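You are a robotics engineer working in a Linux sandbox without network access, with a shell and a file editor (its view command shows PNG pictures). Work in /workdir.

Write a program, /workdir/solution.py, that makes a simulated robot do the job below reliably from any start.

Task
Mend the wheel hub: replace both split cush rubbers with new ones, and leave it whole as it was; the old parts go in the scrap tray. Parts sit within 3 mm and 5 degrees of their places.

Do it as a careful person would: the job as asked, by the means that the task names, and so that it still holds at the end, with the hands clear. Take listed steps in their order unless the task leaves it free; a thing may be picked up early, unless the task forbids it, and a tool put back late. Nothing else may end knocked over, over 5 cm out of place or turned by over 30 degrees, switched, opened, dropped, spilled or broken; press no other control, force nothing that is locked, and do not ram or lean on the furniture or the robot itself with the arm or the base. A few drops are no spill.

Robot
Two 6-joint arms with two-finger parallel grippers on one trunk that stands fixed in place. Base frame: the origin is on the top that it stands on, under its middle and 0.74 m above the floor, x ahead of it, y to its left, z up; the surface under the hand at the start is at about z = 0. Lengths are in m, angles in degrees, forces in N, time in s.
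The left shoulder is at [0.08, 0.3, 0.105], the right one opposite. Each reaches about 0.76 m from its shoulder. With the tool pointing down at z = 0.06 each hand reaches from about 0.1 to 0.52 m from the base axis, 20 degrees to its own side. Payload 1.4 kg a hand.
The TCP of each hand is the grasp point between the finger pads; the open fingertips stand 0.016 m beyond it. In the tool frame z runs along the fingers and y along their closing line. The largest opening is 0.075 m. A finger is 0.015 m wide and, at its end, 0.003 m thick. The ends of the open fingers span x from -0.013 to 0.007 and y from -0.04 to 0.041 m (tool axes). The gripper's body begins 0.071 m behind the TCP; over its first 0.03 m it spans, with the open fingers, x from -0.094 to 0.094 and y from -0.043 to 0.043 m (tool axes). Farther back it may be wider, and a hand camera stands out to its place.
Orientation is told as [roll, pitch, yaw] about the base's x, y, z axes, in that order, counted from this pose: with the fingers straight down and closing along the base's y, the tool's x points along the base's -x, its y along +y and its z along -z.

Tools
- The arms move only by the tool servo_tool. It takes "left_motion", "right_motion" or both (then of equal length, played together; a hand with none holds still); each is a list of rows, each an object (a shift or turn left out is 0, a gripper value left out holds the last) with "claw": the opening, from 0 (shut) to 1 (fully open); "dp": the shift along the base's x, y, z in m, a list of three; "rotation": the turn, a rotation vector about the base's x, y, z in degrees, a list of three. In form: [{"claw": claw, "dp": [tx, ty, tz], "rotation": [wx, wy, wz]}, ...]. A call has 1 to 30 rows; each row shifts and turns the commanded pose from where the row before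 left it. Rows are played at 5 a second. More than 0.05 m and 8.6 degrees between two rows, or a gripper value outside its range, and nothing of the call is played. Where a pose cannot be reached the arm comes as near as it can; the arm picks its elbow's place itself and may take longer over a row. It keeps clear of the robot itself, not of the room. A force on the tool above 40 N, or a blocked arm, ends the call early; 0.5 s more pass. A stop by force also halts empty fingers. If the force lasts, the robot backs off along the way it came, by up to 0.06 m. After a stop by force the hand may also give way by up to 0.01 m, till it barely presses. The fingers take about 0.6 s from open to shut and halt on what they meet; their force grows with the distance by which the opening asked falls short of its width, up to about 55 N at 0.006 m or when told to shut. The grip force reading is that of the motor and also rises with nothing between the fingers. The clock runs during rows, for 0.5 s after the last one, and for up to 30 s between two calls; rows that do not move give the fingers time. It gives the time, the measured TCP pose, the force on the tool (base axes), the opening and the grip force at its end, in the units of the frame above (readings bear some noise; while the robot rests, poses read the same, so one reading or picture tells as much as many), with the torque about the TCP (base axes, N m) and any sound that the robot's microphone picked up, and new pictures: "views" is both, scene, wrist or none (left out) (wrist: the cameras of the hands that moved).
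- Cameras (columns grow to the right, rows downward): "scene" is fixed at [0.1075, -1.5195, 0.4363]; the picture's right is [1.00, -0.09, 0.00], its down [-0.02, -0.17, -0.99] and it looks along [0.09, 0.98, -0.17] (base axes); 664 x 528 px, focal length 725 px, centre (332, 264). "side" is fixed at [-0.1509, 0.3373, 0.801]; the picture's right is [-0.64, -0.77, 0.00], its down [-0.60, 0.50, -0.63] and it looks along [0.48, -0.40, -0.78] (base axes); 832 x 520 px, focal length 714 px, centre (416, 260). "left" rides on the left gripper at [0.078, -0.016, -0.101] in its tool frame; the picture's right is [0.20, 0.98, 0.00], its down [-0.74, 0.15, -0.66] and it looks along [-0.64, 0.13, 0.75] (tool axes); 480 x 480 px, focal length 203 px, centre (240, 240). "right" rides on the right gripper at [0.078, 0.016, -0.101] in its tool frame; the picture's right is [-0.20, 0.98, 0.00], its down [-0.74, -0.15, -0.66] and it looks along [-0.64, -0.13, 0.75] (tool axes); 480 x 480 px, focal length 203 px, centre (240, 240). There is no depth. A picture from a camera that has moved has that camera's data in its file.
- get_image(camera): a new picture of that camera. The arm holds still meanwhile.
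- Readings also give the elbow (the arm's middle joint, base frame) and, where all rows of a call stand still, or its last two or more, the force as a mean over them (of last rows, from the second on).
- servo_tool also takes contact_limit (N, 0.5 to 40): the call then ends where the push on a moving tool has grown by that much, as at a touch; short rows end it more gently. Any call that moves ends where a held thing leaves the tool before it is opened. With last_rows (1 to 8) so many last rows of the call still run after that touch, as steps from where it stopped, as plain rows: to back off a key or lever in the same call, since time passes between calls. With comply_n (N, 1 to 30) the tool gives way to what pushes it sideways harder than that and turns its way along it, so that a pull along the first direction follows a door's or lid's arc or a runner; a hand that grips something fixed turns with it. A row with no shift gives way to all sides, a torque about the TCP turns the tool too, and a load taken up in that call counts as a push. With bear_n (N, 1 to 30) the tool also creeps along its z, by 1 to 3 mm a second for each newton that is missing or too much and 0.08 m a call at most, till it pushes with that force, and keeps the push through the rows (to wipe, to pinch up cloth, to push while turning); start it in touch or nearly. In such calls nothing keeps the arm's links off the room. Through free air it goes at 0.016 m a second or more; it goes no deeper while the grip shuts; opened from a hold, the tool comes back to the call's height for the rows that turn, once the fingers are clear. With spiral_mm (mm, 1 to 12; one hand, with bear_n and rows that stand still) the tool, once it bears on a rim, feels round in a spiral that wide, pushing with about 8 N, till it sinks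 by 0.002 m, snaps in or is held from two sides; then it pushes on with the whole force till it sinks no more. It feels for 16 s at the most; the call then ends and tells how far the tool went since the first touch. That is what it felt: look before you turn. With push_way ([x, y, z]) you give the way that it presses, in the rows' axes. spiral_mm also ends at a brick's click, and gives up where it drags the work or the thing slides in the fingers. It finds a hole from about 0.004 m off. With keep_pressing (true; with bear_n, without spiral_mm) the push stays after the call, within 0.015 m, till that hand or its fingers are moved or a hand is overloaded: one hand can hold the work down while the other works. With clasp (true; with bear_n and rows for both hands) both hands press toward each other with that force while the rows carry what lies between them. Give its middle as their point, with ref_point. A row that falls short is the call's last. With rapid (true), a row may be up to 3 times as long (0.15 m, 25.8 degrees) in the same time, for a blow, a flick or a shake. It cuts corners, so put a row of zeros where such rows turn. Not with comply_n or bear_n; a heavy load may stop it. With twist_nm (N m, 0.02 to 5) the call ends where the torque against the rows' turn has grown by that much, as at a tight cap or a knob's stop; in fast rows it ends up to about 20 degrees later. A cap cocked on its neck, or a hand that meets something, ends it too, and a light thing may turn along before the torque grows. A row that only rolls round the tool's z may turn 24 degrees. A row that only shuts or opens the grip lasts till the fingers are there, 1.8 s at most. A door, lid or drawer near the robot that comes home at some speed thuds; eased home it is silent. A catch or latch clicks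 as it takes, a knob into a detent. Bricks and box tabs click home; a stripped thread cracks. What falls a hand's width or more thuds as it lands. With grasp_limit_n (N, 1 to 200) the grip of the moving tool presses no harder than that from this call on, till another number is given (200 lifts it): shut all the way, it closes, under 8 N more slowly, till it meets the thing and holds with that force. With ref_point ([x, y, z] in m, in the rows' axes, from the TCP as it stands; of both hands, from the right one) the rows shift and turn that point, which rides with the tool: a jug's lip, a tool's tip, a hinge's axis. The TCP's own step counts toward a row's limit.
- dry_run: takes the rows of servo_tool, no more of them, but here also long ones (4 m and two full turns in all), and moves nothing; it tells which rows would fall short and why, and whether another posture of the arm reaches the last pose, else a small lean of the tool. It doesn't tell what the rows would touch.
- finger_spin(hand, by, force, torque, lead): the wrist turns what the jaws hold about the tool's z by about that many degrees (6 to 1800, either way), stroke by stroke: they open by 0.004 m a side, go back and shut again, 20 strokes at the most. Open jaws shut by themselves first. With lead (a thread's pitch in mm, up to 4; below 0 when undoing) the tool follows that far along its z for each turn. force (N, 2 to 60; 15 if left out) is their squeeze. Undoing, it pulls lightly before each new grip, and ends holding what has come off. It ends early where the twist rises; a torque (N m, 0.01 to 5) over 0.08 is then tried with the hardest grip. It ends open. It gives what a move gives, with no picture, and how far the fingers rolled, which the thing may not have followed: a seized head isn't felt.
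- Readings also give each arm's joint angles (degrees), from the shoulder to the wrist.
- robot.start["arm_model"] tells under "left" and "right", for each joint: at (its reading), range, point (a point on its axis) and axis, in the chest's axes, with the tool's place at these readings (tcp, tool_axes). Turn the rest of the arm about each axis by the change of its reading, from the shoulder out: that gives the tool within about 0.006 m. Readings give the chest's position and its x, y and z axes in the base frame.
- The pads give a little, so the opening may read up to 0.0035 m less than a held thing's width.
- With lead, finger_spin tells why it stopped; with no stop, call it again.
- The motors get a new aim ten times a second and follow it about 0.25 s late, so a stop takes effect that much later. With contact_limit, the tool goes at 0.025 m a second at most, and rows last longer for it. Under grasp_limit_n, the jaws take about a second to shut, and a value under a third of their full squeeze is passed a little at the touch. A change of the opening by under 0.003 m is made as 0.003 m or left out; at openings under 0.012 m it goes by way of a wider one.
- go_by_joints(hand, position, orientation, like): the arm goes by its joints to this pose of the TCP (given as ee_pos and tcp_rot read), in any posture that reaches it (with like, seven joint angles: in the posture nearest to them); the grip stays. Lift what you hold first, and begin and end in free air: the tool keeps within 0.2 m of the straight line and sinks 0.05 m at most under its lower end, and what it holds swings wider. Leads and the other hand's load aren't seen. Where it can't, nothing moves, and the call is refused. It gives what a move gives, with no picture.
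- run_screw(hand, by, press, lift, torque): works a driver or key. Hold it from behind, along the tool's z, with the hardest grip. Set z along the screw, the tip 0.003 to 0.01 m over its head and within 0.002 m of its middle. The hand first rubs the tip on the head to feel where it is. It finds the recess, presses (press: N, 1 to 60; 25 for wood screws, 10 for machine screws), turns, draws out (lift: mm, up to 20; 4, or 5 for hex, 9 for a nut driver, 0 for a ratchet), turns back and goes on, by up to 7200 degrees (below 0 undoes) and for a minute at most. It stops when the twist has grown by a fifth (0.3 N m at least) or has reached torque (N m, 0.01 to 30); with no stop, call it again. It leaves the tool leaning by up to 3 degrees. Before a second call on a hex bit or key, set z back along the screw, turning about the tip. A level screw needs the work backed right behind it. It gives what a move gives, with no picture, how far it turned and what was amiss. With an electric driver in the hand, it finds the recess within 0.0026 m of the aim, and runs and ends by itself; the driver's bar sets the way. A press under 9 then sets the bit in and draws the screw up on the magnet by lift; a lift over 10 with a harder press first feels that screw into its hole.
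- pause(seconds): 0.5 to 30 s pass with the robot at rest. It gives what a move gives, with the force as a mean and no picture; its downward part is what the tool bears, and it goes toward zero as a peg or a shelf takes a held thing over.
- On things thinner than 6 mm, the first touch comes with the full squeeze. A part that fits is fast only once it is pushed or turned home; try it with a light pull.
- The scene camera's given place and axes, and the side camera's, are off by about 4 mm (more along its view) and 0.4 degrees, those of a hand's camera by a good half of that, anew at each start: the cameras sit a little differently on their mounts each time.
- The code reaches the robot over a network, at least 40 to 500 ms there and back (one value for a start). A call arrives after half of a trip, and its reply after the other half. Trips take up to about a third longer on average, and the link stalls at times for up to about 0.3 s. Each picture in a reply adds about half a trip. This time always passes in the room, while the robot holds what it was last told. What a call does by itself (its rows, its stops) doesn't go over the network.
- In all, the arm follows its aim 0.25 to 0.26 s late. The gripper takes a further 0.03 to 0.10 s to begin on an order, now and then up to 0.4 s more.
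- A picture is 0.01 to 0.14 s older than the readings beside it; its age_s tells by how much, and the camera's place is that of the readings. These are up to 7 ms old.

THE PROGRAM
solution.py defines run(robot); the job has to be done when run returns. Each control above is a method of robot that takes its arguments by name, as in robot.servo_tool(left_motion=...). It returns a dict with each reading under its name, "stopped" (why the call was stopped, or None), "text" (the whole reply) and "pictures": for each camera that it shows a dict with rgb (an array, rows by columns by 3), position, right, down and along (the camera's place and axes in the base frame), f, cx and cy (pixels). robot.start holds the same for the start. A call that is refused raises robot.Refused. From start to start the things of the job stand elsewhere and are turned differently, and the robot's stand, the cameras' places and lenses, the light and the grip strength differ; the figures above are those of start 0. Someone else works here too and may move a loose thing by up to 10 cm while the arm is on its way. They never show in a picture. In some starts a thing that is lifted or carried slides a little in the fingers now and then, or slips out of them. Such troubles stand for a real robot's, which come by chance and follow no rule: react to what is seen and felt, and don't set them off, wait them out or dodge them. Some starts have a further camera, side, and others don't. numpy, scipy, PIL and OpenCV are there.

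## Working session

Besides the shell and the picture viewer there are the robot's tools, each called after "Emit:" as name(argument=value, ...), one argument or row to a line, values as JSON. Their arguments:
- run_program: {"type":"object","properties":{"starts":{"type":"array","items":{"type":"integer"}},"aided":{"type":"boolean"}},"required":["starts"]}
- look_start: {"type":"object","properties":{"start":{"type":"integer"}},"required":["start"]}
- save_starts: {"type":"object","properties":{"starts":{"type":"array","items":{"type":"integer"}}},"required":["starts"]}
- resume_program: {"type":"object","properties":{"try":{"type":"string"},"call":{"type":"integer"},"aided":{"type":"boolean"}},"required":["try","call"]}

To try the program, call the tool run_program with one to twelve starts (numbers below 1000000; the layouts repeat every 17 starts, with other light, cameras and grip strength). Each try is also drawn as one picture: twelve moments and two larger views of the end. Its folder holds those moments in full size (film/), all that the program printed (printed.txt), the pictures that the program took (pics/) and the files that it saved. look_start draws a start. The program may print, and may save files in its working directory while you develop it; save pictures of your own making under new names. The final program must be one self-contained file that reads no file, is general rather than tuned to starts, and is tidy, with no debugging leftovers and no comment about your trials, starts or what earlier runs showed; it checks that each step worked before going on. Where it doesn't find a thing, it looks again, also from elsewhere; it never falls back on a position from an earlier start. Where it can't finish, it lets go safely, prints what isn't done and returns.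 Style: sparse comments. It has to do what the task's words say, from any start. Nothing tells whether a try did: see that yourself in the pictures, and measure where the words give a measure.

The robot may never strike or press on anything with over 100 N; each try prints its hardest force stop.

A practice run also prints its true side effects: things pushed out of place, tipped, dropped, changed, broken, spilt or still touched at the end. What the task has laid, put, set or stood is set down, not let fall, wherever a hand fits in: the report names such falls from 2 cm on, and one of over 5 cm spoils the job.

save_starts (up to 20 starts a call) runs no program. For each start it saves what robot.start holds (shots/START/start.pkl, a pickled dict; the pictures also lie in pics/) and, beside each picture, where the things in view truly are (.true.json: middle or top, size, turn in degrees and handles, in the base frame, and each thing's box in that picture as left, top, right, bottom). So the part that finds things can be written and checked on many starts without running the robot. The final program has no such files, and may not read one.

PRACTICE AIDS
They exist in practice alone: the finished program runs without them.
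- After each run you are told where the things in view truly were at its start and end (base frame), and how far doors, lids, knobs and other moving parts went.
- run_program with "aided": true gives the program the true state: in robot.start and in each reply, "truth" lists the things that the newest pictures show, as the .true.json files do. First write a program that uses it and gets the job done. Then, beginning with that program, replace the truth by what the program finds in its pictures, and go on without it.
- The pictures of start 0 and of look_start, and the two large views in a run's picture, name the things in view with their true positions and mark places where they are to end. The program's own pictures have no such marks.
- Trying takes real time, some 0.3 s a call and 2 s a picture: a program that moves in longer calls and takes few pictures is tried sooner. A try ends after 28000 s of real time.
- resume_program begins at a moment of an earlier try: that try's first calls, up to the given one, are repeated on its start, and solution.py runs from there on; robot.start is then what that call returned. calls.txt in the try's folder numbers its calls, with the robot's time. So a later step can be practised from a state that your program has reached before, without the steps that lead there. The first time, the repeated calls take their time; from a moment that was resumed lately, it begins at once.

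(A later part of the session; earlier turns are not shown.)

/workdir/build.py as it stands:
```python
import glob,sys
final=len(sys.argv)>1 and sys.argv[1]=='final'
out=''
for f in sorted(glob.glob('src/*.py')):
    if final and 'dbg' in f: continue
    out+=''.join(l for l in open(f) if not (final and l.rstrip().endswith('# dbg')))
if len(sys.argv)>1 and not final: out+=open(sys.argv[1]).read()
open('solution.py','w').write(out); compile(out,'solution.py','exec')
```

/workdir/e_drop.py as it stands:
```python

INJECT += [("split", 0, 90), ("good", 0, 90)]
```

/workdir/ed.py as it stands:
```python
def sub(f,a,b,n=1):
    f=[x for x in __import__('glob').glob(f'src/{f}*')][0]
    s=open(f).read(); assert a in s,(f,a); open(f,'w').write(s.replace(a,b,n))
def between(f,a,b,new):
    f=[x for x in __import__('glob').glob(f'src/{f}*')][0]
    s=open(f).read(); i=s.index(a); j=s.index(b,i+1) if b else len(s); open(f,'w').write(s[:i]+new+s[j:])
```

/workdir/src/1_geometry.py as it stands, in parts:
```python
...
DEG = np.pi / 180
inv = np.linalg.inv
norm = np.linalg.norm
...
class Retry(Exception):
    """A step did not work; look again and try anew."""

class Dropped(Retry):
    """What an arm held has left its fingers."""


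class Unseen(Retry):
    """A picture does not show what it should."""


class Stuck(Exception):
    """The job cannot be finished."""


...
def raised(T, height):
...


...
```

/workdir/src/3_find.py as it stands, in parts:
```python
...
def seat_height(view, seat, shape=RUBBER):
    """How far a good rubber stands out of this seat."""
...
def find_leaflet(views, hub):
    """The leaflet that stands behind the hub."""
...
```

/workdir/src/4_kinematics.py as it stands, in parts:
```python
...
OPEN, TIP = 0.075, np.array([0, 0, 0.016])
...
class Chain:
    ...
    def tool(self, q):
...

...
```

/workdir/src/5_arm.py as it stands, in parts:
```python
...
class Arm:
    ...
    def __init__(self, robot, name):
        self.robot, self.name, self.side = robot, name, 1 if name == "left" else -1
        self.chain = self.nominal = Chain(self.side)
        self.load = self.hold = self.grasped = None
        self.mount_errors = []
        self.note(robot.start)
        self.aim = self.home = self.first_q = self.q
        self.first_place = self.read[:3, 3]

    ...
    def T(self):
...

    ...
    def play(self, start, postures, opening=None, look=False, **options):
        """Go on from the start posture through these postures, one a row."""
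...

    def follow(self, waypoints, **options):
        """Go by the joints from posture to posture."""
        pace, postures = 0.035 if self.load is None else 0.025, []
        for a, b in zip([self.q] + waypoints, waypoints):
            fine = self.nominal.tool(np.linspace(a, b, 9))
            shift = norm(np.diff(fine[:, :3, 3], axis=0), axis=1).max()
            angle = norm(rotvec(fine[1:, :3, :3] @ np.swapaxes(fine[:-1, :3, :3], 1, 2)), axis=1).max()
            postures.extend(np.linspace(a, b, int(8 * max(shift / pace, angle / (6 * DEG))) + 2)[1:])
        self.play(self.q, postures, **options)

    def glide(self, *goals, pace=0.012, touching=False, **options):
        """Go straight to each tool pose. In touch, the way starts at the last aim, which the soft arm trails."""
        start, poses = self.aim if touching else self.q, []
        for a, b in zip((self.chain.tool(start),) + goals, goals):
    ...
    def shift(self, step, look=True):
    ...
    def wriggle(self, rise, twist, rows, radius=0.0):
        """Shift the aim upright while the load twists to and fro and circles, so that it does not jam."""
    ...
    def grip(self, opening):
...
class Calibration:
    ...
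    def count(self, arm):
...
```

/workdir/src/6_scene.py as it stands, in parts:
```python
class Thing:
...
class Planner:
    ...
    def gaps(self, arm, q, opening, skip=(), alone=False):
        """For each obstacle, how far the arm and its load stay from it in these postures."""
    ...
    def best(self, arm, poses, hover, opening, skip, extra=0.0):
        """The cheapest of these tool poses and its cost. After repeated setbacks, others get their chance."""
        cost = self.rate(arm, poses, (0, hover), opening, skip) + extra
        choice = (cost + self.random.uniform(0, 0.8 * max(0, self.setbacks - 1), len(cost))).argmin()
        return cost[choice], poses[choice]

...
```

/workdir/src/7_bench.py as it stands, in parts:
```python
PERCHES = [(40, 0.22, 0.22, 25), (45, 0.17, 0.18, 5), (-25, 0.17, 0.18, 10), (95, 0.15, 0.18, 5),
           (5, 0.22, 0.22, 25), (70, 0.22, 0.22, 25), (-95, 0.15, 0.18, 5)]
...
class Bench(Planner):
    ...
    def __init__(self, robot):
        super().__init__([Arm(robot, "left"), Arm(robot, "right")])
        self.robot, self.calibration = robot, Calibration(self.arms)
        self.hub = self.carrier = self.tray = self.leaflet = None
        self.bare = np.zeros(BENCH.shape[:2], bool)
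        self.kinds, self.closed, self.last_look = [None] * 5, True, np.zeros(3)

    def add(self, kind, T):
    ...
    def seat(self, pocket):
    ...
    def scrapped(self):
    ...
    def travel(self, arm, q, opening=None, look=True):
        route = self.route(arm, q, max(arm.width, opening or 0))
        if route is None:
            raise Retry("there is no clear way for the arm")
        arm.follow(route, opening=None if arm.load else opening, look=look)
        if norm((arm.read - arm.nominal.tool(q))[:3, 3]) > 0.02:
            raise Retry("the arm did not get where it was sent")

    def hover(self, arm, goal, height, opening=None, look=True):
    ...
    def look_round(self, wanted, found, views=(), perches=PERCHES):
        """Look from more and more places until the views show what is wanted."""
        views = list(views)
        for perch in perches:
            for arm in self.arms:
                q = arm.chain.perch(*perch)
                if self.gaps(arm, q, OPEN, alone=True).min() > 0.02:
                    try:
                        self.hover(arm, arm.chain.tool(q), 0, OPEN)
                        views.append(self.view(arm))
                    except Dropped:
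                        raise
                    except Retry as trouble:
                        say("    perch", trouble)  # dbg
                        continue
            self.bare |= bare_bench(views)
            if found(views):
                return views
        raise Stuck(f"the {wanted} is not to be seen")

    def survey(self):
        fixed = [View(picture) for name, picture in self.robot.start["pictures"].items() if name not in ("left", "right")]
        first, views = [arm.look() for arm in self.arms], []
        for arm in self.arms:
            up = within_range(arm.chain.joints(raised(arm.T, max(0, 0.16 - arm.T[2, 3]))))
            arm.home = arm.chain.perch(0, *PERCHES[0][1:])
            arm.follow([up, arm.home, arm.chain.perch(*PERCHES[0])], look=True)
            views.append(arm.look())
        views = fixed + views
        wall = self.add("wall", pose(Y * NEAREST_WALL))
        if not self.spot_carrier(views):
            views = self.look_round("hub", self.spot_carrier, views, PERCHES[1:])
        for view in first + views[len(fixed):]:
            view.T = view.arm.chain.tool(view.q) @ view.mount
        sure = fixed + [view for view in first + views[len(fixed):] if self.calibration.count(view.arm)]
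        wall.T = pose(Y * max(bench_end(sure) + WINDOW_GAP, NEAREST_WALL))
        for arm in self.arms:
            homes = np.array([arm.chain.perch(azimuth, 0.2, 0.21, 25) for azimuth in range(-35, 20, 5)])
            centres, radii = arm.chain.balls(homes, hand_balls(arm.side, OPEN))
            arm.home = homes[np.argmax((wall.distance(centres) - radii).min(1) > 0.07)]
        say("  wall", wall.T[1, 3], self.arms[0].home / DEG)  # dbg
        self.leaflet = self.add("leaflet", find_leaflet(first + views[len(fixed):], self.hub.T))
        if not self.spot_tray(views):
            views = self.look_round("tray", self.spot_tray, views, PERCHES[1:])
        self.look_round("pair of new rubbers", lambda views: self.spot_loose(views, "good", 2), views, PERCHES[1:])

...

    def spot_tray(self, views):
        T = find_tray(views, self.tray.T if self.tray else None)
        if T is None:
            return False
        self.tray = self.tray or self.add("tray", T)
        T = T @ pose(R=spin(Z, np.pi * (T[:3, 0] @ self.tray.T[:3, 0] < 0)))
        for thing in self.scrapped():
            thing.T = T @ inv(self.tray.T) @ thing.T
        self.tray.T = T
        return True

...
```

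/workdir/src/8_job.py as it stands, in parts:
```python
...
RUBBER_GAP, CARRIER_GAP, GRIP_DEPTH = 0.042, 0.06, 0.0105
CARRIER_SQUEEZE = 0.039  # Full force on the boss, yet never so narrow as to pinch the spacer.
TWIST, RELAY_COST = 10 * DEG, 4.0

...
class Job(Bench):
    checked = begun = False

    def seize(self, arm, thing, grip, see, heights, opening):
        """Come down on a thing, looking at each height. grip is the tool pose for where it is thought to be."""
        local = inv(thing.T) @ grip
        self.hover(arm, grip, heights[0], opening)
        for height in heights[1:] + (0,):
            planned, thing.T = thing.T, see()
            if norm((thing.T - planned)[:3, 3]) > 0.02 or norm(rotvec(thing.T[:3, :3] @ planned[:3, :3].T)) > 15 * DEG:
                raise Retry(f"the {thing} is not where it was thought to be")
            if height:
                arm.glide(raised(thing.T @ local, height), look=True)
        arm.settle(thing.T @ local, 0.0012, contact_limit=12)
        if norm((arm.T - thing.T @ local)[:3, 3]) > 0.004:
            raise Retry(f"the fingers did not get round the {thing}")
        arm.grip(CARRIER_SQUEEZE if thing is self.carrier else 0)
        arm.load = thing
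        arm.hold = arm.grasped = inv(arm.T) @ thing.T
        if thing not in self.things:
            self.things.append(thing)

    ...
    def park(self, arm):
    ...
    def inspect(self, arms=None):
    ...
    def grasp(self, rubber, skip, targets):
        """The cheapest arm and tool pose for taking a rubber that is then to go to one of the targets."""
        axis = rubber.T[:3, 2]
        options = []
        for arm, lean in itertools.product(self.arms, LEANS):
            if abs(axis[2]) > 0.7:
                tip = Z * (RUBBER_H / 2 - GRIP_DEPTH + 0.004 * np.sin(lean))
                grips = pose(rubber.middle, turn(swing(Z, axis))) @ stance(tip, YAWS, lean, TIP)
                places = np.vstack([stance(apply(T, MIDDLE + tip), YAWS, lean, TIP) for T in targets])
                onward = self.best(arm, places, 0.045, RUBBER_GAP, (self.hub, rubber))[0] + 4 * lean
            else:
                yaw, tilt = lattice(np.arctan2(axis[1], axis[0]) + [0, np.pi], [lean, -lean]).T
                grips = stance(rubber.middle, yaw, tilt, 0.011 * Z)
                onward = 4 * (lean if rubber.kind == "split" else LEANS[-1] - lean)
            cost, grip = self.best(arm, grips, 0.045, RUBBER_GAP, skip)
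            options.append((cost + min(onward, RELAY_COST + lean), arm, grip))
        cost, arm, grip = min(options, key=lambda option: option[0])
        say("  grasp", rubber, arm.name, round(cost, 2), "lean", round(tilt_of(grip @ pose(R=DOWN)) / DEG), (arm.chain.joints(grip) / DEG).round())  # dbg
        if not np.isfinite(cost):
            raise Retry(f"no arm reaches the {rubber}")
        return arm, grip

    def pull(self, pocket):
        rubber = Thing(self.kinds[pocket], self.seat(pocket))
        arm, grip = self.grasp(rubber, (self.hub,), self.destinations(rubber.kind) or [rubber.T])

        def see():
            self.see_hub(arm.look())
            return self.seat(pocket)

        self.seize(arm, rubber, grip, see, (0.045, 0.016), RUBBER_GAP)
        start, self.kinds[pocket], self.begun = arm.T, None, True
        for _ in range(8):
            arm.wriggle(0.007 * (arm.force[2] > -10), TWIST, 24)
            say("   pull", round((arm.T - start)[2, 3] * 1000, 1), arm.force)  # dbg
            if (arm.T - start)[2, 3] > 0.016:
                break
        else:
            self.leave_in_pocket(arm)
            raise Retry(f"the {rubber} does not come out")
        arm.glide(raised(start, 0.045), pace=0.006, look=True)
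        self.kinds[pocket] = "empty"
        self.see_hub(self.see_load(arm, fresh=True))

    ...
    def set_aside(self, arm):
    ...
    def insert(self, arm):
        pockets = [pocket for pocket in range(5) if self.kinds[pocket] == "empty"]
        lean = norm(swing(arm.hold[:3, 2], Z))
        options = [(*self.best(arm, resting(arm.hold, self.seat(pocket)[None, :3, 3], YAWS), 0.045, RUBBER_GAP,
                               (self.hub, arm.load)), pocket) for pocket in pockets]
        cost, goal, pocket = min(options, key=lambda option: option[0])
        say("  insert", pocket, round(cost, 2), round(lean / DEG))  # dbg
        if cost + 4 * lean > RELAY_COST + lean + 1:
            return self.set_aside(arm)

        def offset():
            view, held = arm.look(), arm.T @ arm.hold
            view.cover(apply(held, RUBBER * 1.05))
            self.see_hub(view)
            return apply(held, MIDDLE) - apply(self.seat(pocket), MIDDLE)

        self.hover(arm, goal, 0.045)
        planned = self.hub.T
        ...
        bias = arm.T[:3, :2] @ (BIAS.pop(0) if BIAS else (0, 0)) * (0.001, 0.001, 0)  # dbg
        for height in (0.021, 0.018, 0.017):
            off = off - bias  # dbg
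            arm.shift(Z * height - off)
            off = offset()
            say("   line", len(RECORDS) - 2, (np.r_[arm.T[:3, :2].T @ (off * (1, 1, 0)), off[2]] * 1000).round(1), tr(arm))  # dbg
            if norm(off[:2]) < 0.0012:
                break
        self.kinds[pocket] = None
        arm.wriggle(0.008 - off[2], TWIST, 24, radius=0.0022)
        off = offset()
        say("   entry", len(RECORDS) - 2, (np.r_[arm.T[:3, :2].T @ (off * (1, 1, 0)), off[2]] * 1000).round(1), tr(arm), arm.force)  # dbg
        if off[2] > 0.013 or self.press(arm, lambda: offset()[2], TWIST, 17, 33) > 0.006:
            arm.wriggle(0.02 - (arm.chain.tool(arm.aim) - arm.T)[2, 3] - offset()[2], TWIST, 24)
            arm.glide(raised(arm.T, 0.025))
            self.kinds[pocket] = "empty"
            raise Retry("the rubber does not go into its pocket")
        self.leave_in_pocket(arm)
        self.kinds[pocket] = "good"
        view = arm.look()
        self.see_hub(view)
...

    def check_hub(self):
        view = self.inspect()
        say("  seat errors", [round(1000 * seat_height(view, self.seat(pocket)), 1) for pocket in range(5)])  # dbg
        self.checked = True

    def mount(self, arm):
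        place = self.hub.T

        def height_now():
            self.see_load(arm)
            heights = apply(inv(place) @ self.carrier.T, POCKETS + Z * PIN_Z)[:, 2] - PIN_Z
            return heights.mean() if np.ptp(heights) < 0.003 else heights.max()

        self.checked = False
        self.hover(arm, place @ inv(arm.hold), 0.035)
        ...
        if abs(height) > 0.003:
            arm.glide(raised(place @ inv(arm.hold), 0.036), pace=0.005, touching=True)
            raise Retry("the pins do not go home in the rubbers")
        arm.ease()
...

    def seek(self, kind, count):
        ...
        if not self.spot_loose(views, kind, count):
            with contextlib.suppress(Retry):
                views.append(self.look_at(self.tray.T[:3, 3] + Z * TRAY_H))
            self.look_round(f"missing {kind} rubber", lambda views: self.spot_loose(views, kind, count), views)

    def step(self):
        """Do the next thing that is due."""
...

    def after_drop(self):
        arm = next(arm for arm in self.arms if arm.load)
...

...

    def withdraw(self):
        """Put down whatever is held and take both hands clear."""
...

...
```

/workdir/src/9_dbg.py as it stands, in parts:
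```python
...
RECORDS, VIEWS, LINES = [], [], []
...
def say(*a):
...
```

```bash
cd /workdir && python3 - <<'E'
from ed import *
# lean limit and regrip
sub(8,"TWIST, RELAY_COST = 10 * DEG, 4.0","TWIST, PUSH_LEAN, RELAY_COST = 10 * DEG, 20 * DEG, 4.0")
sub(8,'''                onward = self.best(arm, places, 0.045, RUBBER_GAP, (self.hub, rubber))[0] + 4 * lean
''','''                onward = self.best(arm, places, 0.045, RUBBER_GAP, (self.hub, rubber))[0] + 4 * lean
                onward += RELAY_COST * (rubber.kind == "good" and lean > PUSH_LEAN)
''')
sub(8,'''        if cost + 4 * lean > RELAY_COST + lean + 1:
            return self.set_aside(arm)
''','''        if cost + 3 * lean > RELAY_COST + 1 or lean > PUSH_LEAN or arm.pushes > 1:
            return self.set_aside(arm)
''')
sub(8,'''        self.kinds[pocket] = None
        arm.wriggle(0.008''','''        self.kinds[pocket] = None
        arm.pushes += 1
        arm.wriggle(0.008''')
sub(8,'''            arm.wriggle(0.02 - (arm.chain.tool(arm.aim) - arm.T)[2, 3] - offset()[2], TWIST, 24)
            arm.glide(raised(arm.T, 0.025))
            self.kinds[pocket] = "empty"
''','''            self.kinds[pocket] = "empty"
''')
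sub(8,'''        arm.load = thing
        arm.hold = arm.grasped = inv(arm.T) @ thing.T
''','''        arm.load, arm.hold, arm.pushes = thing, inv(arm.T) @ thing.T, 0
        arm.grasped = arm.hold  # dbg
''')
sub(5,'''        self.load = self.hold = self.grasped = None
        self.mount_errors = []
''','''        self.load = self.hold = None
        self.grasped = None  # dbg
        self.mount_errors, self.pushes = [], 0
''')
sub(8,'''            arm.glide(raised(place @ inv(arm.hold), 0.036), pace=0.005, touching=True)
            raise Retry("the pins''','''            raise Retry("the pins''')
# reseat
sub(8,'''    def pull(self, pocket):
        rubber = Thing(self.kinds[pocket], self.seat(pocket))
''','''    def pull(self, pocket, proud=0.0):
        rubber = Thing(self.kinds[pocket], raised(self.seat(pocket), proud))
''')
sub(8,'''            return self.seat(pocket)

        self.seize''','''            return raised(self.seat(pocket), proud)

        self.seize''')
between(8,'''    def check_hub(self):''','''    def mount(''','''    def check_hub(self):
        """See that all five rubbers are home; one that stands out in two views is fitted anew."""
        heights = np.full(5, np.inf)
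        for _ in range(2):
            if heights.max() > 0.0022:
                view = self.inspect()
                heights = np.minimum(heights, [seat_height(view, self.seat(pocket)) for pocket in range(5)])
                say("  seat errors", (1000 * heights).round(1))  # dbg
        heights[np.isinf(heights)] = 0
        if heights.max() > 0.0022:
            return self.pull(heights.argmax(), heights.max())
        self.checked = True

''')
between(8,'''    def after_drop(self):''','''    def withdraw(''','''    def note_drop(self):
        arm = next(arm for arm in self.arms if arm.load)
        thing, arm.load = arm.load, None
        self.checked = False
        if thing is self.carrier:
            thing.missing = True
        else:
            self.things.remove(thing)
            self.kinds = [None if kind == "empty" else kind for kind in self.kinds]
        arm.grip(CARRIER_GAP if thing is self.carrier else RUBBER_GAP)
        arm.glide(raised(arm.T, np.clip(0.17 - arm.T[2, 3], 0, 0.05)))

    def back_off(self, arm):
        """Rise straight out of whatever the hand or its load is in."""
        for _ in range(4):
            if self.gaps(arm, arm.q, arm.width).min() > 0.004:
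                break
            if arm.load in (None, self.carrier):
                arm.shift(0.015 * Z, look=False)
            else:
                arm.wriggle(0.015, TWIST, 16)

    def work(self):
        self.survey()
        furthest = 0
        for _ in range(100):
            try:
                try:
                    self.step()
                except Dropped:
                    raise
                except Retry as trouble:
                    say("!", len(RECORDS) - 2, trouble)  # dbg
                    self.setbacks += 1
                    for arm in self.arms:
                        self.back_off(arm)
                    if self.setbacks > 10:
                        raise Stuck(trouble)
            except Dropped as trouble:
                say("!", len(RECORDS) - 2, trouble)  # dbg
                self.note_drop()
            if self.closed and self.checked:
                return
            progress = len(self.scrapped()) + self.kinds.count("good")
            if progress > furthest:
                furthest, self.setbacks = progress, 0
        raise Stuck("the job makes no headway")

''')
sub(6,"0.8 * max(0, self.setbacks - 1)","np.clip(0.6 * (self.setbacks - 1), 0, 2)")
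# blocked travel
sub(5,'''        self.play(self.q, postures, **options)

    def glide''','''        self.play(self.q, postures, **options)
        if "force" in (self.stopped or "") and retreat:
            self.follow([postures[max(0, norm(postures - self.q, axis=1).argmin() - 4)]], retreat=False)

    def glide''')
sub(5,"def follow(self, waypoints, **options):\n        \"\"\"Go by the joints from posture to posture.\"\"\"","def follow(self, waypoints, retreat=True, **options):\n        \"\"\"Go by the joints from posture to posture, and a little way back if something is in the way.\"\"\"")
E
grep -h "note" runs/0[12]*/log.txt | cut -c1-170 | sed 's/note [0-9]* //; s/row [0-9]*/row N/' | sort | uniq -c | sort -rn | head -20
```

```text
     14    stopped in row N (left hand): the force on the tool changed by as much as was asked; the commanded pose now lies on the row's line, as far along as the tool go
      9    stopped in row N (left hand): the arm was blocked; the commanded pose is now the measured one None
      8    stopped in row N (right hand): the held thing left the tool; the commanded pose is now the measured one None
      7    stopped in row N (left hand): the arm was blocked (forearm on something outside); the commanded pose is now the measured one None
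      4    stopped in row N (left hand): the force on the tool passed its limit at 40 N (the readings are from after the stop); the commanded pose is now the measured on
      2    stopped in row N (left hand): the force on the tool passed its limit at 57 N (the readings are from after the stop); the commanded pose is now the measured one
      2    stopped in row N (left hand): the force on the tool passed its limit at 50 N (the readings are from after the stop); the commanded pose is now the measured one 
      2    stopped in row N (left hand): the force on the tool passed its limit at 44 N (the readings are from after the stop); the commanded pose is now the measured on
      2    stopped in row N (left hand): the force on the tool passed its limit at 43 N (the readings are from after the stop); the commanded pose is now the measured on
      1    stopped in row N (left hand): the force on the tool passed its limit at 60 N (the readings are from after the stop); the commanded pose is now the measured one
      1    stopped in row N (left hand): the force on the tool passed its limit at 56 N (the readings are from after the stop); the commanded pose is now the measured on
      1    stopped in row N (left hand): the force on the tool passed its limit at 46 N (the readings are from after the stop); the commanded pose is now the measured one
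```

```bash
cd /workdir && python3 - <<'E'
from ed import *
sub(5,'''        self.play(self.q, postures, **options)
        if "force" in (self.stopped or "") and retreat:
            self.follow([postures[max(0, norm(postures - self.q, axis=1).argmin() - 4)]], retreat=False)
''','''        self.play(self.q, postures, **options)
        return postures
''')
sub(5,"def follow(self, waypoints, retreat=True, **options):\n        \"\"\"Go by the joints from posture to posture, and a little way back if something is in the way.\"\"\"","def follow(self, waypoints, **options):\n        \"\"\"Go by the joints from posture to posture. Gives the postures on the way.\"\"\"")
sub(7,'''        arm.follow(route, opening=None if arm.load else opening, look=look)
        if norm((arm.read - arm.nominal.tool(q))[:3, 3]) > 0.02:
''','''        way = arm.follow(route, opening=None if arm.load else opening, look=look)
        if norm((arm.read - arm.nominal.tool(q))[:3, 3]) > 0.02:
            arm.follow([way[max(0, norm(way - arm.q, axis=1).argmin() - 4)]])
''')
sub(1,'''class Dropped(Retry):
    """What an arm held has left its fingers."""


class Unseen(Retry):
    """A picture does not show what it should."""
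''','''class Unseen(Retry):
    """A picture does not show what it should."""


class Dropped(Exception):
    """What an arm held has left its fingers."""
''')
between(7,'''                    try:
                        self.hover(arm, arm.chain.tool(q), 0, OPEN)''','''            self.bare |=''','''                    with contextlib.suppress(Retry):
                        self.hover(arm, arm.chain.tool(q), 0, OPEN)
                        views.append(self.view(arm))
''')
between(8,'''    def work(self):''','''            if self.closed and self.checked''','''    def attempt(self):
        try:
            self.step()
        except Retry as trouble:
            say("!", len(RECORDS) - 2, trouble)  # dbg
            self.setbacks += 1
            for arm in self.arms:
                self.back_off(arm)
            if self.setbacks > 10:
                raise Stuck(trouble)

    def work(self):
        self.survey()
        furthest = 0
        for _ in range(100):
            try:
                self.attempt()
            except Dropped:
                say("!", len(RECORDS) - 2, "dropped")  # dbg
                self.note_drop()
''')
sub(8,'''        if heights.max() > 0.0022:
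            return self.pull(heights.argmax(), heights.max())
''','''        if heights.max() > 0.0022 and self.refits < 2:
            self.refits += 1
            return self.pull(heights.argmax(), heights.max())
''')
sub(8,"    checked = begun = False\n","    checked = begun = False\n    refits = 0\n")
sub(8,'''            with contextlib.suppress(Retry):
                if arm.load:
                    self.park(arm) if arm.load is self.carrier else self.set_aside(arm)
            with contextlib.suppress(Retry):
                if arm.load:''','''            with contextlib.suppress(Retry, Dropped):
                if arm.load:
                    self.park(arm) if arm.load is self.carrier else self.set_aside(arm)
            with contextlib.suppress(Dropped):
                if arm.load:''')
sub(7,'''        self.leaflet = self.add("leaflet", find_leaflet(first + views[len(fixed):], self.hub.T))
''','''        if not self.spot_leaflet(first + views[len(fixed):]):
            views = self.look_round("leaflet", self.spot_leaflet, views, PERCHES[1:])
''')
sub(7,'''    def spot_tray(self, views):''','''    def spot_leaflet(self, views):
        T = find_leaflet([view for view in views if view.arm], self.hub.T)
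        return T is not None and self.add("leaflet", T)

    def spot_tray(self, views):''')
sub(7,"self.hub = self.carrier = self.tray = self.leaflet = None","self.hub = self.carrier = self.tray = None")
E
grep -n "leaflet" src/*.py | grep -v LEAFLET; grep -h "  leaflet" runs/02[012]*/log.txt | cut -c1-120 | head -40
```

```text
src/3_find.py:189:def find_leaflet(views, hub):
src/3_find.py:190:    """The leaflet that stands behind the hub."""
src/3_find.py:194:    say("      leaflet", brief(T), [round(float(f[1]), 2) for f in fits])  # dbg
src/4_kinematics.py:112:def to_leaflet(P):
src/6_scene.py:31:        if self.kind == "leaflet":
src/6_scene.py:32:            return to_leaflet(local)
src/7_bench.py:112:        if not self.spot_leaflet(first + views[len(fixed):]):
src/7_bench.py:113:            views = self.look_round("leaflet", self.spot_leaflet, views, PERCHES[1:])
src/7_bench.py:144:    def spot_leaflet(self, views):
src/7_bench.py:145:        T = find_leaflet([view for view in views if view.arm], self.hub.T)
src/7_bench.py:146:        return T is not None and self.add("leaflet", T)
src/9_dbg.py:38:        new = [f"{t['name'][:7]} {t['centre']} {t['yaw']} {t['tilt']}" for t in reply["truth"] if "centre" in t and any(k in t["name"] for k in ("cush", "carrier", "spacer", "wheel hub", "tray")) and "leaflet" not in t["name"]]
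      leaflet [448.6   8.3   0. ] rot [0.  0.  3.6] [1.22, 1.38, 1.38]
      leaflet [499.  -60.4   0. ] rot [ 0.   0.  -0.6] [1.94, 1.94, 1.6]
      leaflet [466.8  52.6   0. ] rot [0.  0.  0.6] [1.08, 1.5, 1.5]
      leaflet [ 458.3 -113.6    0. ] rot [0.  0.  7.2] [1.68, 1.68, 1.53]
      leaflet [ 468.2 -122.2    0. ] rot [ 0.   0.  -2.6] [1.79, 1.79, 1.33]
      leaflet [443.9 219.1   0. ] rot [0.  0.  1.5] [1.61, 1.8, 1.8]
      leaflet [430.7  27.8   0. ] rot [ 0.   0.  -3.5] [1.77, 1.77, 1.77]
      leaflet [464.9 206.6   0. ] rot [0.  0.  8.1] [1.4, 1.42, 1.42]
      leaflet [ 453.4 -122.3    0. ] rot [0.  0.  8.6] [1.64, 1.64, 1.32]
      leaflet [378.2  27.1   0. ] rot [ 0.   0.  -2.6] [1.39, 1.84, 1.84]
      leaflet [ 456.5 -118.1    0. ] rot [0.  0.  7.1] [1.6, 1.6, 1.44]
      leaflet [ 467.5 -124.5    0. ] rot [ 0.   0.  -2.8] [1.77, 1.77, 1.12]
      leaflet [441.  161.7   0. ] rot [ 0.   0.  -2.3] [0.91, 0.92, 1.1]
      leaflet [479.3 -46.7   0. ] rot [ 0.   0.  -1.6] [1.79, 1.79, 1.79]
      leaflet [448.7   6.5   0. ] rot [0.  0.  3.8] [1.41, 1.41, 1.41]
      leaflet [399.9 -73.4   0. ] rot [ 0.   0.  -5.6] [1.75, 1.75, 1.27]
      leaflet [484.6 -32.7   0. ] rot [ 0.   0.  -0.3] [1.79, 1.8, 1.8]
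      leaflet [445.2  -8.5   0. ] rot [0.  0.  1.2] [1.46, 1.46, 1.46]
      leaflet [499.7 -61.8   0. ] rot [ 0.   0.  -1.1] [1.87, 1.87, 1.54]
      leaflet [460.7  52.2   0. ] rot [0. 0. 2.] [1.06, 1.44, 1.44]
      leaflet [ 456.8 -113.8    0. ] rot [0. 0. 7.] [1.62, 1.62, 1.44]
      leaflet [ 467.8 -120.4    0. ] rot [ 0.  0. -3.] [1.78, 1.78, 1.32]
      leaflet [441.4 216.4   0. ] rot [0.  0.  0.4] [1.63, 1.63, 1.63]
      leaflet [430.8  32.6   0. ] rot [ 0.   0.  -3.4] [1.79, 1.81, 1.81]
      leaflet [471.5 194.    0. ] rot [0.  0.  6.6] [1.4, 1.42, 1.42]
      leaflet [ 453.1 -122.     0. ] rot [0.  0.  8.9] [1.65, 1.65, 1.4]
      leaflet [446.9  78.8   0. ] rot [ 0.   0.  -1.8] [1.16, 1.79, 1.79]
      leaflet [ 446.5 -105.9    0. ] rot [ 0.   0.  -2.6] [1.68, 1.68, 1.12]
      leaflet [375.6  25.2   0. ] rot [ 0.   0.  -1.8] [1.39, 1.85, 1.85]
      leaflet [440.6 160.1   0. ] rot [0.  0.  0.3] [0.91, 0.91, 1.01]
```

```bash
cd /workdir && python3 build.py e_drop.py && echo ok
```

```text
ok
```

Emit:
run_program(
  starts=[42,46,48,50,51,52,53,54],
  aided=true,
)

```text
start 42: the program ran to its end; ended at 319 s after 121 calls; force stops 0; side effects: none; picture: runs/024_start42/film.png
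truly, at the start (base frame, m): cush rubber middle [0.007, 0.42, 0.014], turned -30.0 degrees; cush rubber middle [0.33, 0.322, 0.014], turned 177.0 degrees; cush rubber middle [0.274, 0.156, 0.062], turned -90.0 degrees; sprocket carrier middle [0.26, 0.2, 0.082], turned -90.0 degrees; axle spacer middle [0.26, 0.2, 0.112], turned -90.0 degrees; scrap tray top [0.21, 0.519, 0.004], turned -22.0 degrees; ribbed board middle [0.365, -0.28, 0.007], turned -90.0 degrees; cork friction plate middle [0.365, -0.36, 0.016], turned -38.0 degrees; wheel hub leaflet middle [0.541, 0.231, 0.133], turned -91.0 degrees; cork friction plate middle [0.365, -0.2, 0.016], turned -12.0 degrees; wheel hub middle [0.26, 0.2, 0.033], turned -90.0 degrees; ribbed board middle [0.205, -0.28, 0.007], turned -90.0 degrees; cork friction plate middle [0.205, -0.36, 0.016], turned -90.0 degrees; cork friction plate middle [0.205, -0.2, 0.016], turned -64.0 degrees; parts board middle [0.38, -0.55, 0.011], turned -90.0 degrees; clutch leaflet middle [0.555, -0.55, 0.133], turned -90.0 degrees
truly, at the end (base frame, m): cush rubber middle [0.306, 0.2, 0.062], turned -90.0 degrees; cush rubber middle [0.353, 0.081, 0.014], turned 139.0 degrees; cush rubber middle [0.223, 0.227, 0.062], turned -90.0 degrees; cush rubber middle [0.273, 0.244, 0.062], turned 137.0 degrees; cush rubber middle [0.274, 0.156, 0.062], turned -90.0 degrees; sprocket carrier middle [0.172, 0.012, 0.026], turned -128.0 degrees; axle spacer middle [0.172, 0.012, 0.056], turned -128.0 degrees; split cush rubber middle [0.237, 0.507, 0.018], turned -91.0 degrees; split cush rubber middle [0.185, 0.529, 0.018], turned -68.0 degrees; scrap tray top [0.21, 0.519, 0.004], turned -22.0 degrees; cork friction plate middle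 [0.205, -0.36, 0.016], turned -90.0 degrees; scrap tray middle [0.21, 0.519, 0.015], turned -22.0 degrees; ribbed board middle [0.205, -0.28, 0.007], turned -90.0 degrees; cork friction plate middle [0.365, -0.36, 0.016], turned -38.0 degrees; wheel hub middle [0.26, 0.2, 0.033], turned -90.0 degrees; ribbed board middle [0.365, -0.28, 0.007], turned -90.0 degrees
! inject 55 split ['follow', 'travel', 'hover', 'dump'] 19
! 55 dropped
! 105 the good rubber is not where it was thought to be
Not finished ('NoneType' object is not subscriptable): 1 pocket(s) without a good rubber; the carrier is not back on the hub

start 46: the program ran to its end; ended at 369 s after 151 calls; force stops 0; side effects: none; picture: runs/024_start46/film.png
truly, at the start (base frame, m): cush rubber middle [0.095, 0.123, 0.014], turned 89.0 degrees; cush rubber middle [0.196, 0.077, 0.014], turned -127.0 degrees; cush rubber middle [0.324, -0.094, 0.062], turned -90.0 degrees; sprocket carrier middle [0.31, -0.05, 0.082], turned -90.0 degrees; axle spacer middle [0.31, -0.05, 0.112], turned -90.0 degrees; split cush rubber middle [0.273, -0.077, 0.062], turned -90.0 degrees; scrap tray top [0.311, 0.22, 0.004], turned -176.0 degrees; scrap tray middle [0.311, 0.22, 0.015], turned -176.0 degrees; cork friction plate middle [0.415, -0.45, 0.016], turned -12.0 degrees; cork friction plate middle [0.255, -0.45, 0.016], turned -64.0 degrees; ribbed board middle [0.415, -0.53, 0.007], turned -90.0 degrees; wheel hub leaflet middle [0.547, 0.077, 0.133], turned -93.0 degrees; wheel hub middle [0.31, -0.05, 0.033], turned -90.0 degrees; ribbed board middle [0.255, -0.53, 0.007], turned -90.0 degrees; cork friction plate middle [0.415, -0.61, 0.016], turned -38.0 degrees
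truly, at the end (base frame, m): cush rubber middle [0.356, -0.05, 0.062], turned -90.0 degrees; cush rubber middle [0.325, -0.006, 0.062], turned 80.0 degrees; cush rubber middle [0.273, -0.023, 0.062], turned -90.0 degrees; cush rubber middle [0.272, -0.077, 0.062], turned -168.0 degrees; cush rubber middle [0.324, -0.094, 0.062], turned -90.0 degrees; sprocket carrier middle [0.31, -0.05, 0.082], turned -90.0 degrees; axle spacer middle [0.31, -0.05, 0.112], turned -90.0 degrees; split cush rubber middle [0.285, 0.217, 0.018], turned -71.0 degrees; split cush rubber middle [0.344, 0.229, 0.018], turned -37.0 degrees; scrap tray top [0.311, 0.22, 0.004], turned -176.0 degrees; cork friction plate middle [0.255, -0.45, 0.016], turned -64.0 degrees; scrap tray middle [0.311, 0.22, 0.015], turned -176.0 degrees; ribbed board middle [0.255, -0.53, 0.007], turned -90.0 degrees; cork friction plate middle [0.415, -0.45, 0.016], turned -12.0 degrees; cork friction plate middle [0.255, -0.61, 0.016], turned -90.0 degrees; ribbed board middle [0.415, -0.53, 0.007], turned -90.0 degrees
! inject 49 split ['follow', 'travel', 'hover', 'dump'] 1
! 49 dropped
! inject 93 good ['glide', 'pick', 'step', 'attempt'] 3
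! 93 dropped

start 48: the program ran to its end; ended at 345 s after 128 calls; force stops 0; side effects: none; picture: runs/024_start48/film.png
truly, at the start (base frame, m): cush rubber middle [0.285, -0.173, 0.014], turned 21.0 degrees; cush rubber middle [-0.027, 0.246, 0.014], turned -148.0 degrees; cush rubber middle [0.224, -0.094, 0.062], turned -90.0 degrees; sprocket carrier middle [0.21, -0.05, 0.082], turned -90.0 degrees; axle spacer middle [0.21, -0.05, 0.112], turned -90.0 degrees; split cush rubber middle [0.173, -0.077, 0.062], turned -90.0 degrees; scrap tray top [0.257, 0.143, 0.004], turned 66.0 degrees; cork friction plate middle [0.315, -0.45, 0.016], turned -12.0 degrees; scrap tray middle [0.257, 0.143, 0.015], turned 66.0 degrees; ribbed board middle [0.315, -0.53, 0.007], turned -90.0 degrees; wheel hub leaflet middle [0.472, 0.021, 0.133], turned -93.0 degrees; cork friction plate middle [0.155, -0.45, 0.016], turned -64.0 degrees; wheel hub middle [0.21, -0.05, 0.033], turned -90.0 degrees; cork friction plate middle [0.315, -0.61, 0.016], turned -38.0 degrees; ribbed board middle [0.155, -0.53, 0.007], turned -90.0 degrees; cork friction plate middle [0.155, -0.61, 0.016], turned -90.0 degrees
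truly, at the end (base frame, m): cush rubber middle [0.256, -0.05, 0.062], turned -90.0 degrees; cush rubber middle [0.172, -0.077, 0.062], turned 101.0 degrees; cush rubber middle [0.173, -0.023, 0.062], turned -90.0 degrees; cush rubber middle [0.225, -0.006, 0.062], turned -88.0 degrees; cush rubber middle [0.224, -0.094, 0.062], turned -90.0 degrees; sprocket carrier middle [0.21, -0.05, 0.082], turned -90.0 degrees; axle spacer middle [0.21, -0.05, 0.112], turned -90.0 degrees; scrap tray top [0.257, 0.143, 0.004], turned 66.0 degrees; cork friction plate middle [0.315, -0.45, 0.016], turned -12.0 degrees; cork friction plate middle [0.155, -0.45, 0.016], turned -64.0 degrees; ribbed board middle [0.315, -0.53, 0.007], turned -90.0 degrees; ribbed board middle [0.155, -0.53, 0.007], turned -90.0 degrees; scrap tray middle [0.257, 0.143, 0.015], turned 66.0 degrees; cork friction plate middle [0.315, -0.61, 0.016], turned -38.0 degrees; cork friction plate middle [0.155, -0.61, 0.016], turned -90.0 degrees; wheel hub leaflet middle [0.472, 0.021, 0.133], turned -93.0 degrees
! 84 the good rubber is not where it was thought to be

start 50: the program ran to its end; ended at 348 s after 139 calls; force stops 0; side effects: none; picture: runs/024_start50/film.png
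truly, at the start (base frame, m): cush rubber middle [0.137, -0.061, 0.014], turned 85.0 degrees; cush rubber middle [0.273, -0.023, 0.062], turned -90.0 degrees; cush rubber middle [0.251, 0.302, 0.014], turned -160.0 degrees; cush rubber middle [0.324, -0.094, 0.062], turned -90.0 degrees; sprocket carrier middle [0.31, -0.05, 0.082], turned -90.0 degrees; axle spacer middle [0.31, -0.05, 0.112], turned -90.0 degrees; split cush rubber middle [0.273, -0.077, 0.062], turned -90.0 degrees; scrap tray top [0.348, 0.112, 0.004], turned 9.0 degrees; cork friction plate middle [0.415, -0.45, 0.016], turned -12.0 degrees; scrap tray middle [0.348, 0.112, 0.015], turned 9.0 degrees; cork friction plate middle [0.255, -0.45, 0.016], turned -64.0 degrees; ribbed board middle [0.415, -0.53, 0.007], turned -90.0 degrees; wheel hub middle [0.31, -0.05, 0.033], turned -90.0 degrees; ribbed board middle [0.255, -0.53, 0.007], turned -90.0 degrees; wheel hub leaflet middle [0.572, -0.048, 0.133], turned -91.0 degrees; cork friction plate middle [0.415, -0.61, 0.016], turned -38.0 degrees
truly, at the end (base frame, m): cush rubber middle [0.356, -0.05, 0.062], turned -90.0 degrees; cush rubber middle [0.272, -0.077, 0.062], turned 3.0 degrees; cush rubber middle [0.273, -0.023, 0.062], turned -90.0 degrees; cush rubber middle [0.325, -0.006, 0.062], turned -131.0 degrees; cush rubber middle [0.324, -0.094, 0.062], turned -90.0 degrees; sprocket carrier middle [0.31, -0.05, 0.082], turned -90.0 degrees; axle spacer middle [0.31, -0.05, 0.112], turned -91.0 degrees; split cush rubber middle [0.307, 0.106, 0.018], turned -31.0 degrees; scrap tray top [0.348, 0.112, 0.004], turned 9.0 degrees; cork friction plate middle [0.255, -0.45, 0.016], turned -64.0 degrees; ribbed board middle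 [0.255, -0.53, 0.007], turned -90.0 degrees; cork friction plate middle [0.415, -0.45, 0.016], turned -12.0 degrees; cork friction plate middle [0.255, -0.61, 0.016], turned -90.0 degrees; scrap tray middle [0.348, 0.112, 0.015], turned 9.0 degrees; ribbed board middle [0.415, -0.53, 0.007], turned -90.0 degrees; cork friction plate middle [0.415, -0.61, 0.016], turned -38.0 degrees
! inject 85 good ['follow', 'travel', 'hover', 'insert'] 5
! 85 dropped

start 51: the program ran to its end; ended at 397 s after 154 calls; force stops 0; side effects: none; picture: runs/024_start51/film.png
truly, at the start (base frame, m): cush rubber middle [0.188, 0.02, 0.014], turned -129.0 degrees; cush rubber middle [0.141, 0.137, 0.014], turned -176.0 degrees; cush rubber middle [0.324, -0.044, 0.062], turned -90.0 degrees; sprocket carrier middle [0.31, 0.0, 0.082], turned -90.0 degrees; axle spacer middle [0.31, 0.0, 0.112], turned -90.0 degrees; split cush rubber middle [0.273, -0.027, 0.062], turned -90.0 degrees; scrap tray top [0.353, 0.178, 0.004], turned -86.0 degrees; cork friction plate middle [0.415, -0.4, 0.016], turned -12.0 degrees; scrap tray middle [0.353, 0.178, 0.015], turned -86.0 degrees; cork friction plate middle [0.255, -0.4, 0.016], turned -64.0 degrees; ribbed board middle [0.415, -0.48, 0.007], turned -90.0 degrees; ribbed board middle [0.255, -0.48, 0.007], turned -90.0 degrees; cork friction plate middle [0.415, -0.56, 0.016], turned -38.0 degrees; wheel hub leaflet middle [0.542, 0.013, 0.133], turned -86.0 degrees; cork friction plate middle [0.255, -0.56, 0.016], turned -90.0 degrees; wheel hub middle [0.31, 0.0, 0.033], turned -90.0 degrees
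truly, at the end (base frame, m): cush rubber middle [0.356, 0.0, 0.062], turned -90.0 degrees; cush rubber middle [0.272, -0.027, 0.062], turned 111.0 degrees; cush rubber middle [0.273, 0.027, 0.062], turned -90.0 degrees; cush rubber middle [0.324, 0.043, 0.062], turned -96.0 degrees; cush rubber middle [0.324, -0.044, 0.062], turned -90.0 degrees; sprocket carrier middle [0.31, 0.0, 0.082], turned -90.0 degrees; axle spacer middle [0.31, -0.001, 0.112], turned -90.0 degrees; split cush rubber middle [0.355, 0.154, 0.018], turned -89.0 degrees; scrap tray top [0.353, 0.178, 0.004], turned -86.0 degrees; cork friction plate middle [0.255, -0.4, 0.016], turned -64.0 degrees; ribbed board middle [0.255, -0.48, 0.007], turned -90.0 degrees; cork friction plate middle [0.255, -0.56, 0.016], turned -90.0 degrees; cork friction plate middle [0.415, -0.4, 0.016], turned -12.0 degrees; scrap tray middle [0.353, 0.178, 0.015], turned -86.0 degrees; ribbed board middle [0.415, -0.48, 0.007], turned -90.0 degrees; cork friction plate middle [0.415, -0.56, 0.016], turned -38.0 degrees
! inject 50 split ['glide', 'pull', 'step', 'attempt'] 2
! 50 dropped
! inject 76 good ['follow', 'travel', 'hover', 'insert'] 2
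! 76 dropped

start 52: the program ran to its end; ended at 158 s after 48 calls; force stops 0; side effects: none; picture: runs/024_start52/film.png
truly, at the start (base frame, m): cush rubber middle [0.091, 0.09, 0.014], turned 154.0 degrees; cush rubber middle [0.223, 0.027, 0.062], turned -90.0 degrees; cush rubber middle [0.162, 0.176, 0.014], turned 131.0 degrees; cush rubber middle [0.274, -0.044, 0.062], turned -90.0 degrees; sprocket carrier middle [0.26, 0.0, 0.082], turned -90.0 degrees; axle spacer middle [0.26, 0.0, 0.112], turned -90.0 degrees; split cush rubber middle [0.223, -0.027, 0.062], turned -90.0 degrees; scrap tray top [0.251, 0.291, 0.004], turned 160.0 degrees; cork friction plate middle [0.365, -0.4, 0.016], turned -12.0 degrees; cork friction plate middle [0.205, -0.4, 0.016], turned -64.0 degrees; scrap tray middle [0.251, 0.291, 0.015], turned 160.0 degrees; ribbed board middle [0.365, -0.48, 0.007], turned -90.0 degrees; ribbed board middle [0.205, -0.48, 0.007], turned -90.0 degrees; wheel hub leaflet middle [0.495, -0.089, 0.133], turned -95.0 degrees; cork friction plate middle [0.365, -0.56, 0.016], turned -38.0 degrees; cork friction plate middle [0.205, -0.56, 0.016], turned -90.0 degrees
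truly, at the end (base frame, m): cush rubber middle [0.091, 0.09, 0.014], turned 154.0 degrees; cush rubber middle [0.223, 0.027, 0.062], turned -90.0 degrees; cush rubber middle [0.162, 0.176, 0.014], turned 131.0 degrees; cush rubber middle [0.274, -0.044, 0.062], turned -90.0 degrees; sprocket carrier middle [0.26, 0.0, 0.082], turned -90.0 degrees; axle spacer middle [0.26, 0.0, 0.112], turned -90.0 degrees; split cush rubber middle [0.223, -0.027, 0.062], turned -90.0 degrees; scrap tray top [0.251, 0.291, 0.004], turned 160.0 degrees; cork friction plate middle [0.205, -0.4, 0.016], turned -64.0 degrees; scrap tray middle [0.251, 0.291, 0.015], turned 160.0 degrees; ribbed board middle [0.205, -0.48, 0.007], turned -90.0 degrees; cork friction plate middle [0.365, -0.4, 0.016], turned -12.0 degrees; cork friction plate middle [0.205, -0.56, 0.016], turned -90.0 degrees; ribbed board middle [0.365, -0.48, 0.007], turned -90.0 degrees; cork friction plate middle [0.365, -0.56, 0.016], turned -38.0 degrees; wheel hub middle [0.26, 0.0, 0.033], turned -90.0 degrees
! 12 dropped
! 19 the hub is not in sight
Not finished (the hub is not to be seen): 2 split rubber(s) not in the scrap tray; 2 pocket(s) without a good rubber; the carrier is not back on the hub

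start 53: the program ran to its end; ended at 286 s after 119 calls; force stops 0; side effects: split rubber was dropped, not set down; picture: runs/024_start53/film.png
truly, at the start (base frame, m): cush rubber middle [0.423, -0.063, 0.014], turned 127.0 degrees; cush rubber middle [0.203, -0.166, 0.014], turned 132.0 degrees; cush rubber middle [0.324, -0.094, 0.062], turned -90.0 degrees; sprocket carrier middle [0.31, -0.05, 0.082], turned -90.0 degrees; axle spacer middle [0.31, -0.05, 0.112], turned -90.0 degrees; split cush rubber middle [0.273, -0.077, 0.062], turned -90.0 degrees; scrap tray top [0.351, 0.139, 0.004], turned -40.0 degrees; cork friction plate middle [0.415, -0.45, 0.016], turned -12.0 degrees; scrap tray middle [0.351, 0.139, 0.015], turned -40.0 degrees; cork friction plate middle [0.255, -0.45, 0.016], turned -64.0 degrees; ribbed board middle [0.415, -0.53, 0.007], turned -90.0 degrees; wheel hub middle [0.31, -0.05, 0.033], turned -90.0 degrees; ribbed board middle [0.255, -0.53, 0.007], turned -90.0 degrees; wheel hub leaflet middle [0.583, -0.027, 0.133], turned -89.0 degrees; cork friction plate middle [0.415, -0.61, 0.016], turned -38.0 degrees; cork friction plate middle [0.255, -0.61, 0.016], turned -90.0 degrees
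truly, at the end (base frame, m): cush rubber middle [0.356, -0.05, 0.062], turned -90.0 degrees; cush rubber middle [0.324, -0.006, 0.062], turned -175.0 degrees; cush rubber middle [0.273, -0.023, 0.062], turned -90.0 degrees; cush rubber middle [0.273, -0.077, 0.062], turned -146.0 degrees; cush rubber middle [0.324, -0.094, 0.062], turned -90.0 degrees; sprocket carrier middle [0.31, -0.05, 0.082], turned -90.0 degrees; axle spacer middle [0.31, -0.05, 0.112], turned -90.0 degrees; split cush rubber middle [0.373, 0.122, 0.018], turned -111.0 degrees; split cush rubber middle [0.336, 0.124, 0.018], turned -81.0 degrees; scrap tray top [0.351, 0.139, 0.004], turned -40.0 degrees; cork friction plate middle [0.255, -0.45, 0.016], turned -64.0 degrees; ribbed board middle [0.255, -0.53, 0.007], turned -90.0 degrees; cork friction plate middle [0.415, -0.45, 0.016], turned -12.0 degrees; cork friction plate middle [0.255, -0.61, 0.016], turned -90.0 degrees; scrap tray middle [0.351, 0.139, 0.015], turned -40.0 degrees; ribbed board middle [0.415, -0.53, 0.007], turned -90.0 degrees
! inject 48 split ['follow', 'travel', 'hover', 'dump'] 10
! 48 dropped

start 54: the program ran to its end; ended at 342 s after 136 calls; force stops 0; side effects: none; picture: runs/024_start54/film.png
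truly, at the start (base frame, m): cush rubber middle [0.075, 0.091, 0.014], turned -122.0 degrees; cush rubber middle [0.189, 0.14, 0.014], turned 139.0 degrees; sprocket carrier middle [0.31, 0.0, 0.082], turned -90.0 degrees; axle spacer middle [0.31, 0.0, 0.112], turned -90.0 degrees; split cush rubber middle [0.273, -0.027, 0.062], turned -90.0 degrees; scrap tray top [0.36, 0.22, 0.004], turned -90.0 degrees; scrap tray middle [0.36, 0.22, 0.015], turned -90.0 degrees; cork friction plate middle [0.415, -0.4, 0.016], turned -12.0 degrees; cork friction plate middle [0.255, -0.4, 0.016], turned -64.0 degrees; ribbed board middle [0.415, -0.48, 0.007], turned -90.0 degrees; ribbed board middle [0.255, -0.48, 0.007], turned -90.0 degrees; cork friction plate middle [0.415, -0.56, 0.016], turned -38.0 degrees; cork friction plate middle [0.255, -0.56, 0.016], turned -90.0 degrees; wheel hub middle [0.31, 0.0, 0.033], turned -90.0 degrees; wheel hub leaflet middle [0.542, -0.001, 0.133], turned -88.0 degrees
truly, at the end (base frame, m): cush rubber middle [0.273, -0.028, 0.062], turned 2.0 degrees; cush rubber middle [0.324, 0.044, 0.062], turned 91.0 degrees; sprocket carrier middle [0.31, 0.0, 0.082], turned -90.0 degrees; axle spacer middle [0.31, 0.0, 0.112], turned -90.0 degrees; split cush rubber middle [0.361, 0.194, 0.018], turned -95.0 degrees; split cush rubber middle [0.36, 0.261, 0.018], turned -9.0 degrees; scrap tray top [0.36, 0.22, 0.004], turned -90.0 degrees; cork friction plate middle [0.255, -0.4, 0.016], turned -64.0 degrees; ribbed board middle [0.255, -0.48, 0.007], turned -90.0 degrees; cork friction plate middle [0.255, -0.56, 0.016], turned -90.0 degrees; scrap tray middle [0.36, 0.22, 0.015], turned -90.0 degrees; cork friction plate middle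 [0.415, -0.4, 0.016], turned -12.0 degrees; ribbed board middle [0.415, -0.48, 0.007], turned -90.0 degrees; cork friction plate middle [0.415, -0.56, 0.016], turned -38.0 degrees; wheel hub middle [0.31, 0.0, 0.033], turned -90.0 degrees; parts board middle [0.43, -0.75, 0.011], turned -90.0 degrees
! inject 33 split ['glide', 'pull', 'step', 'attempt'] 5
! 33 dropped
```

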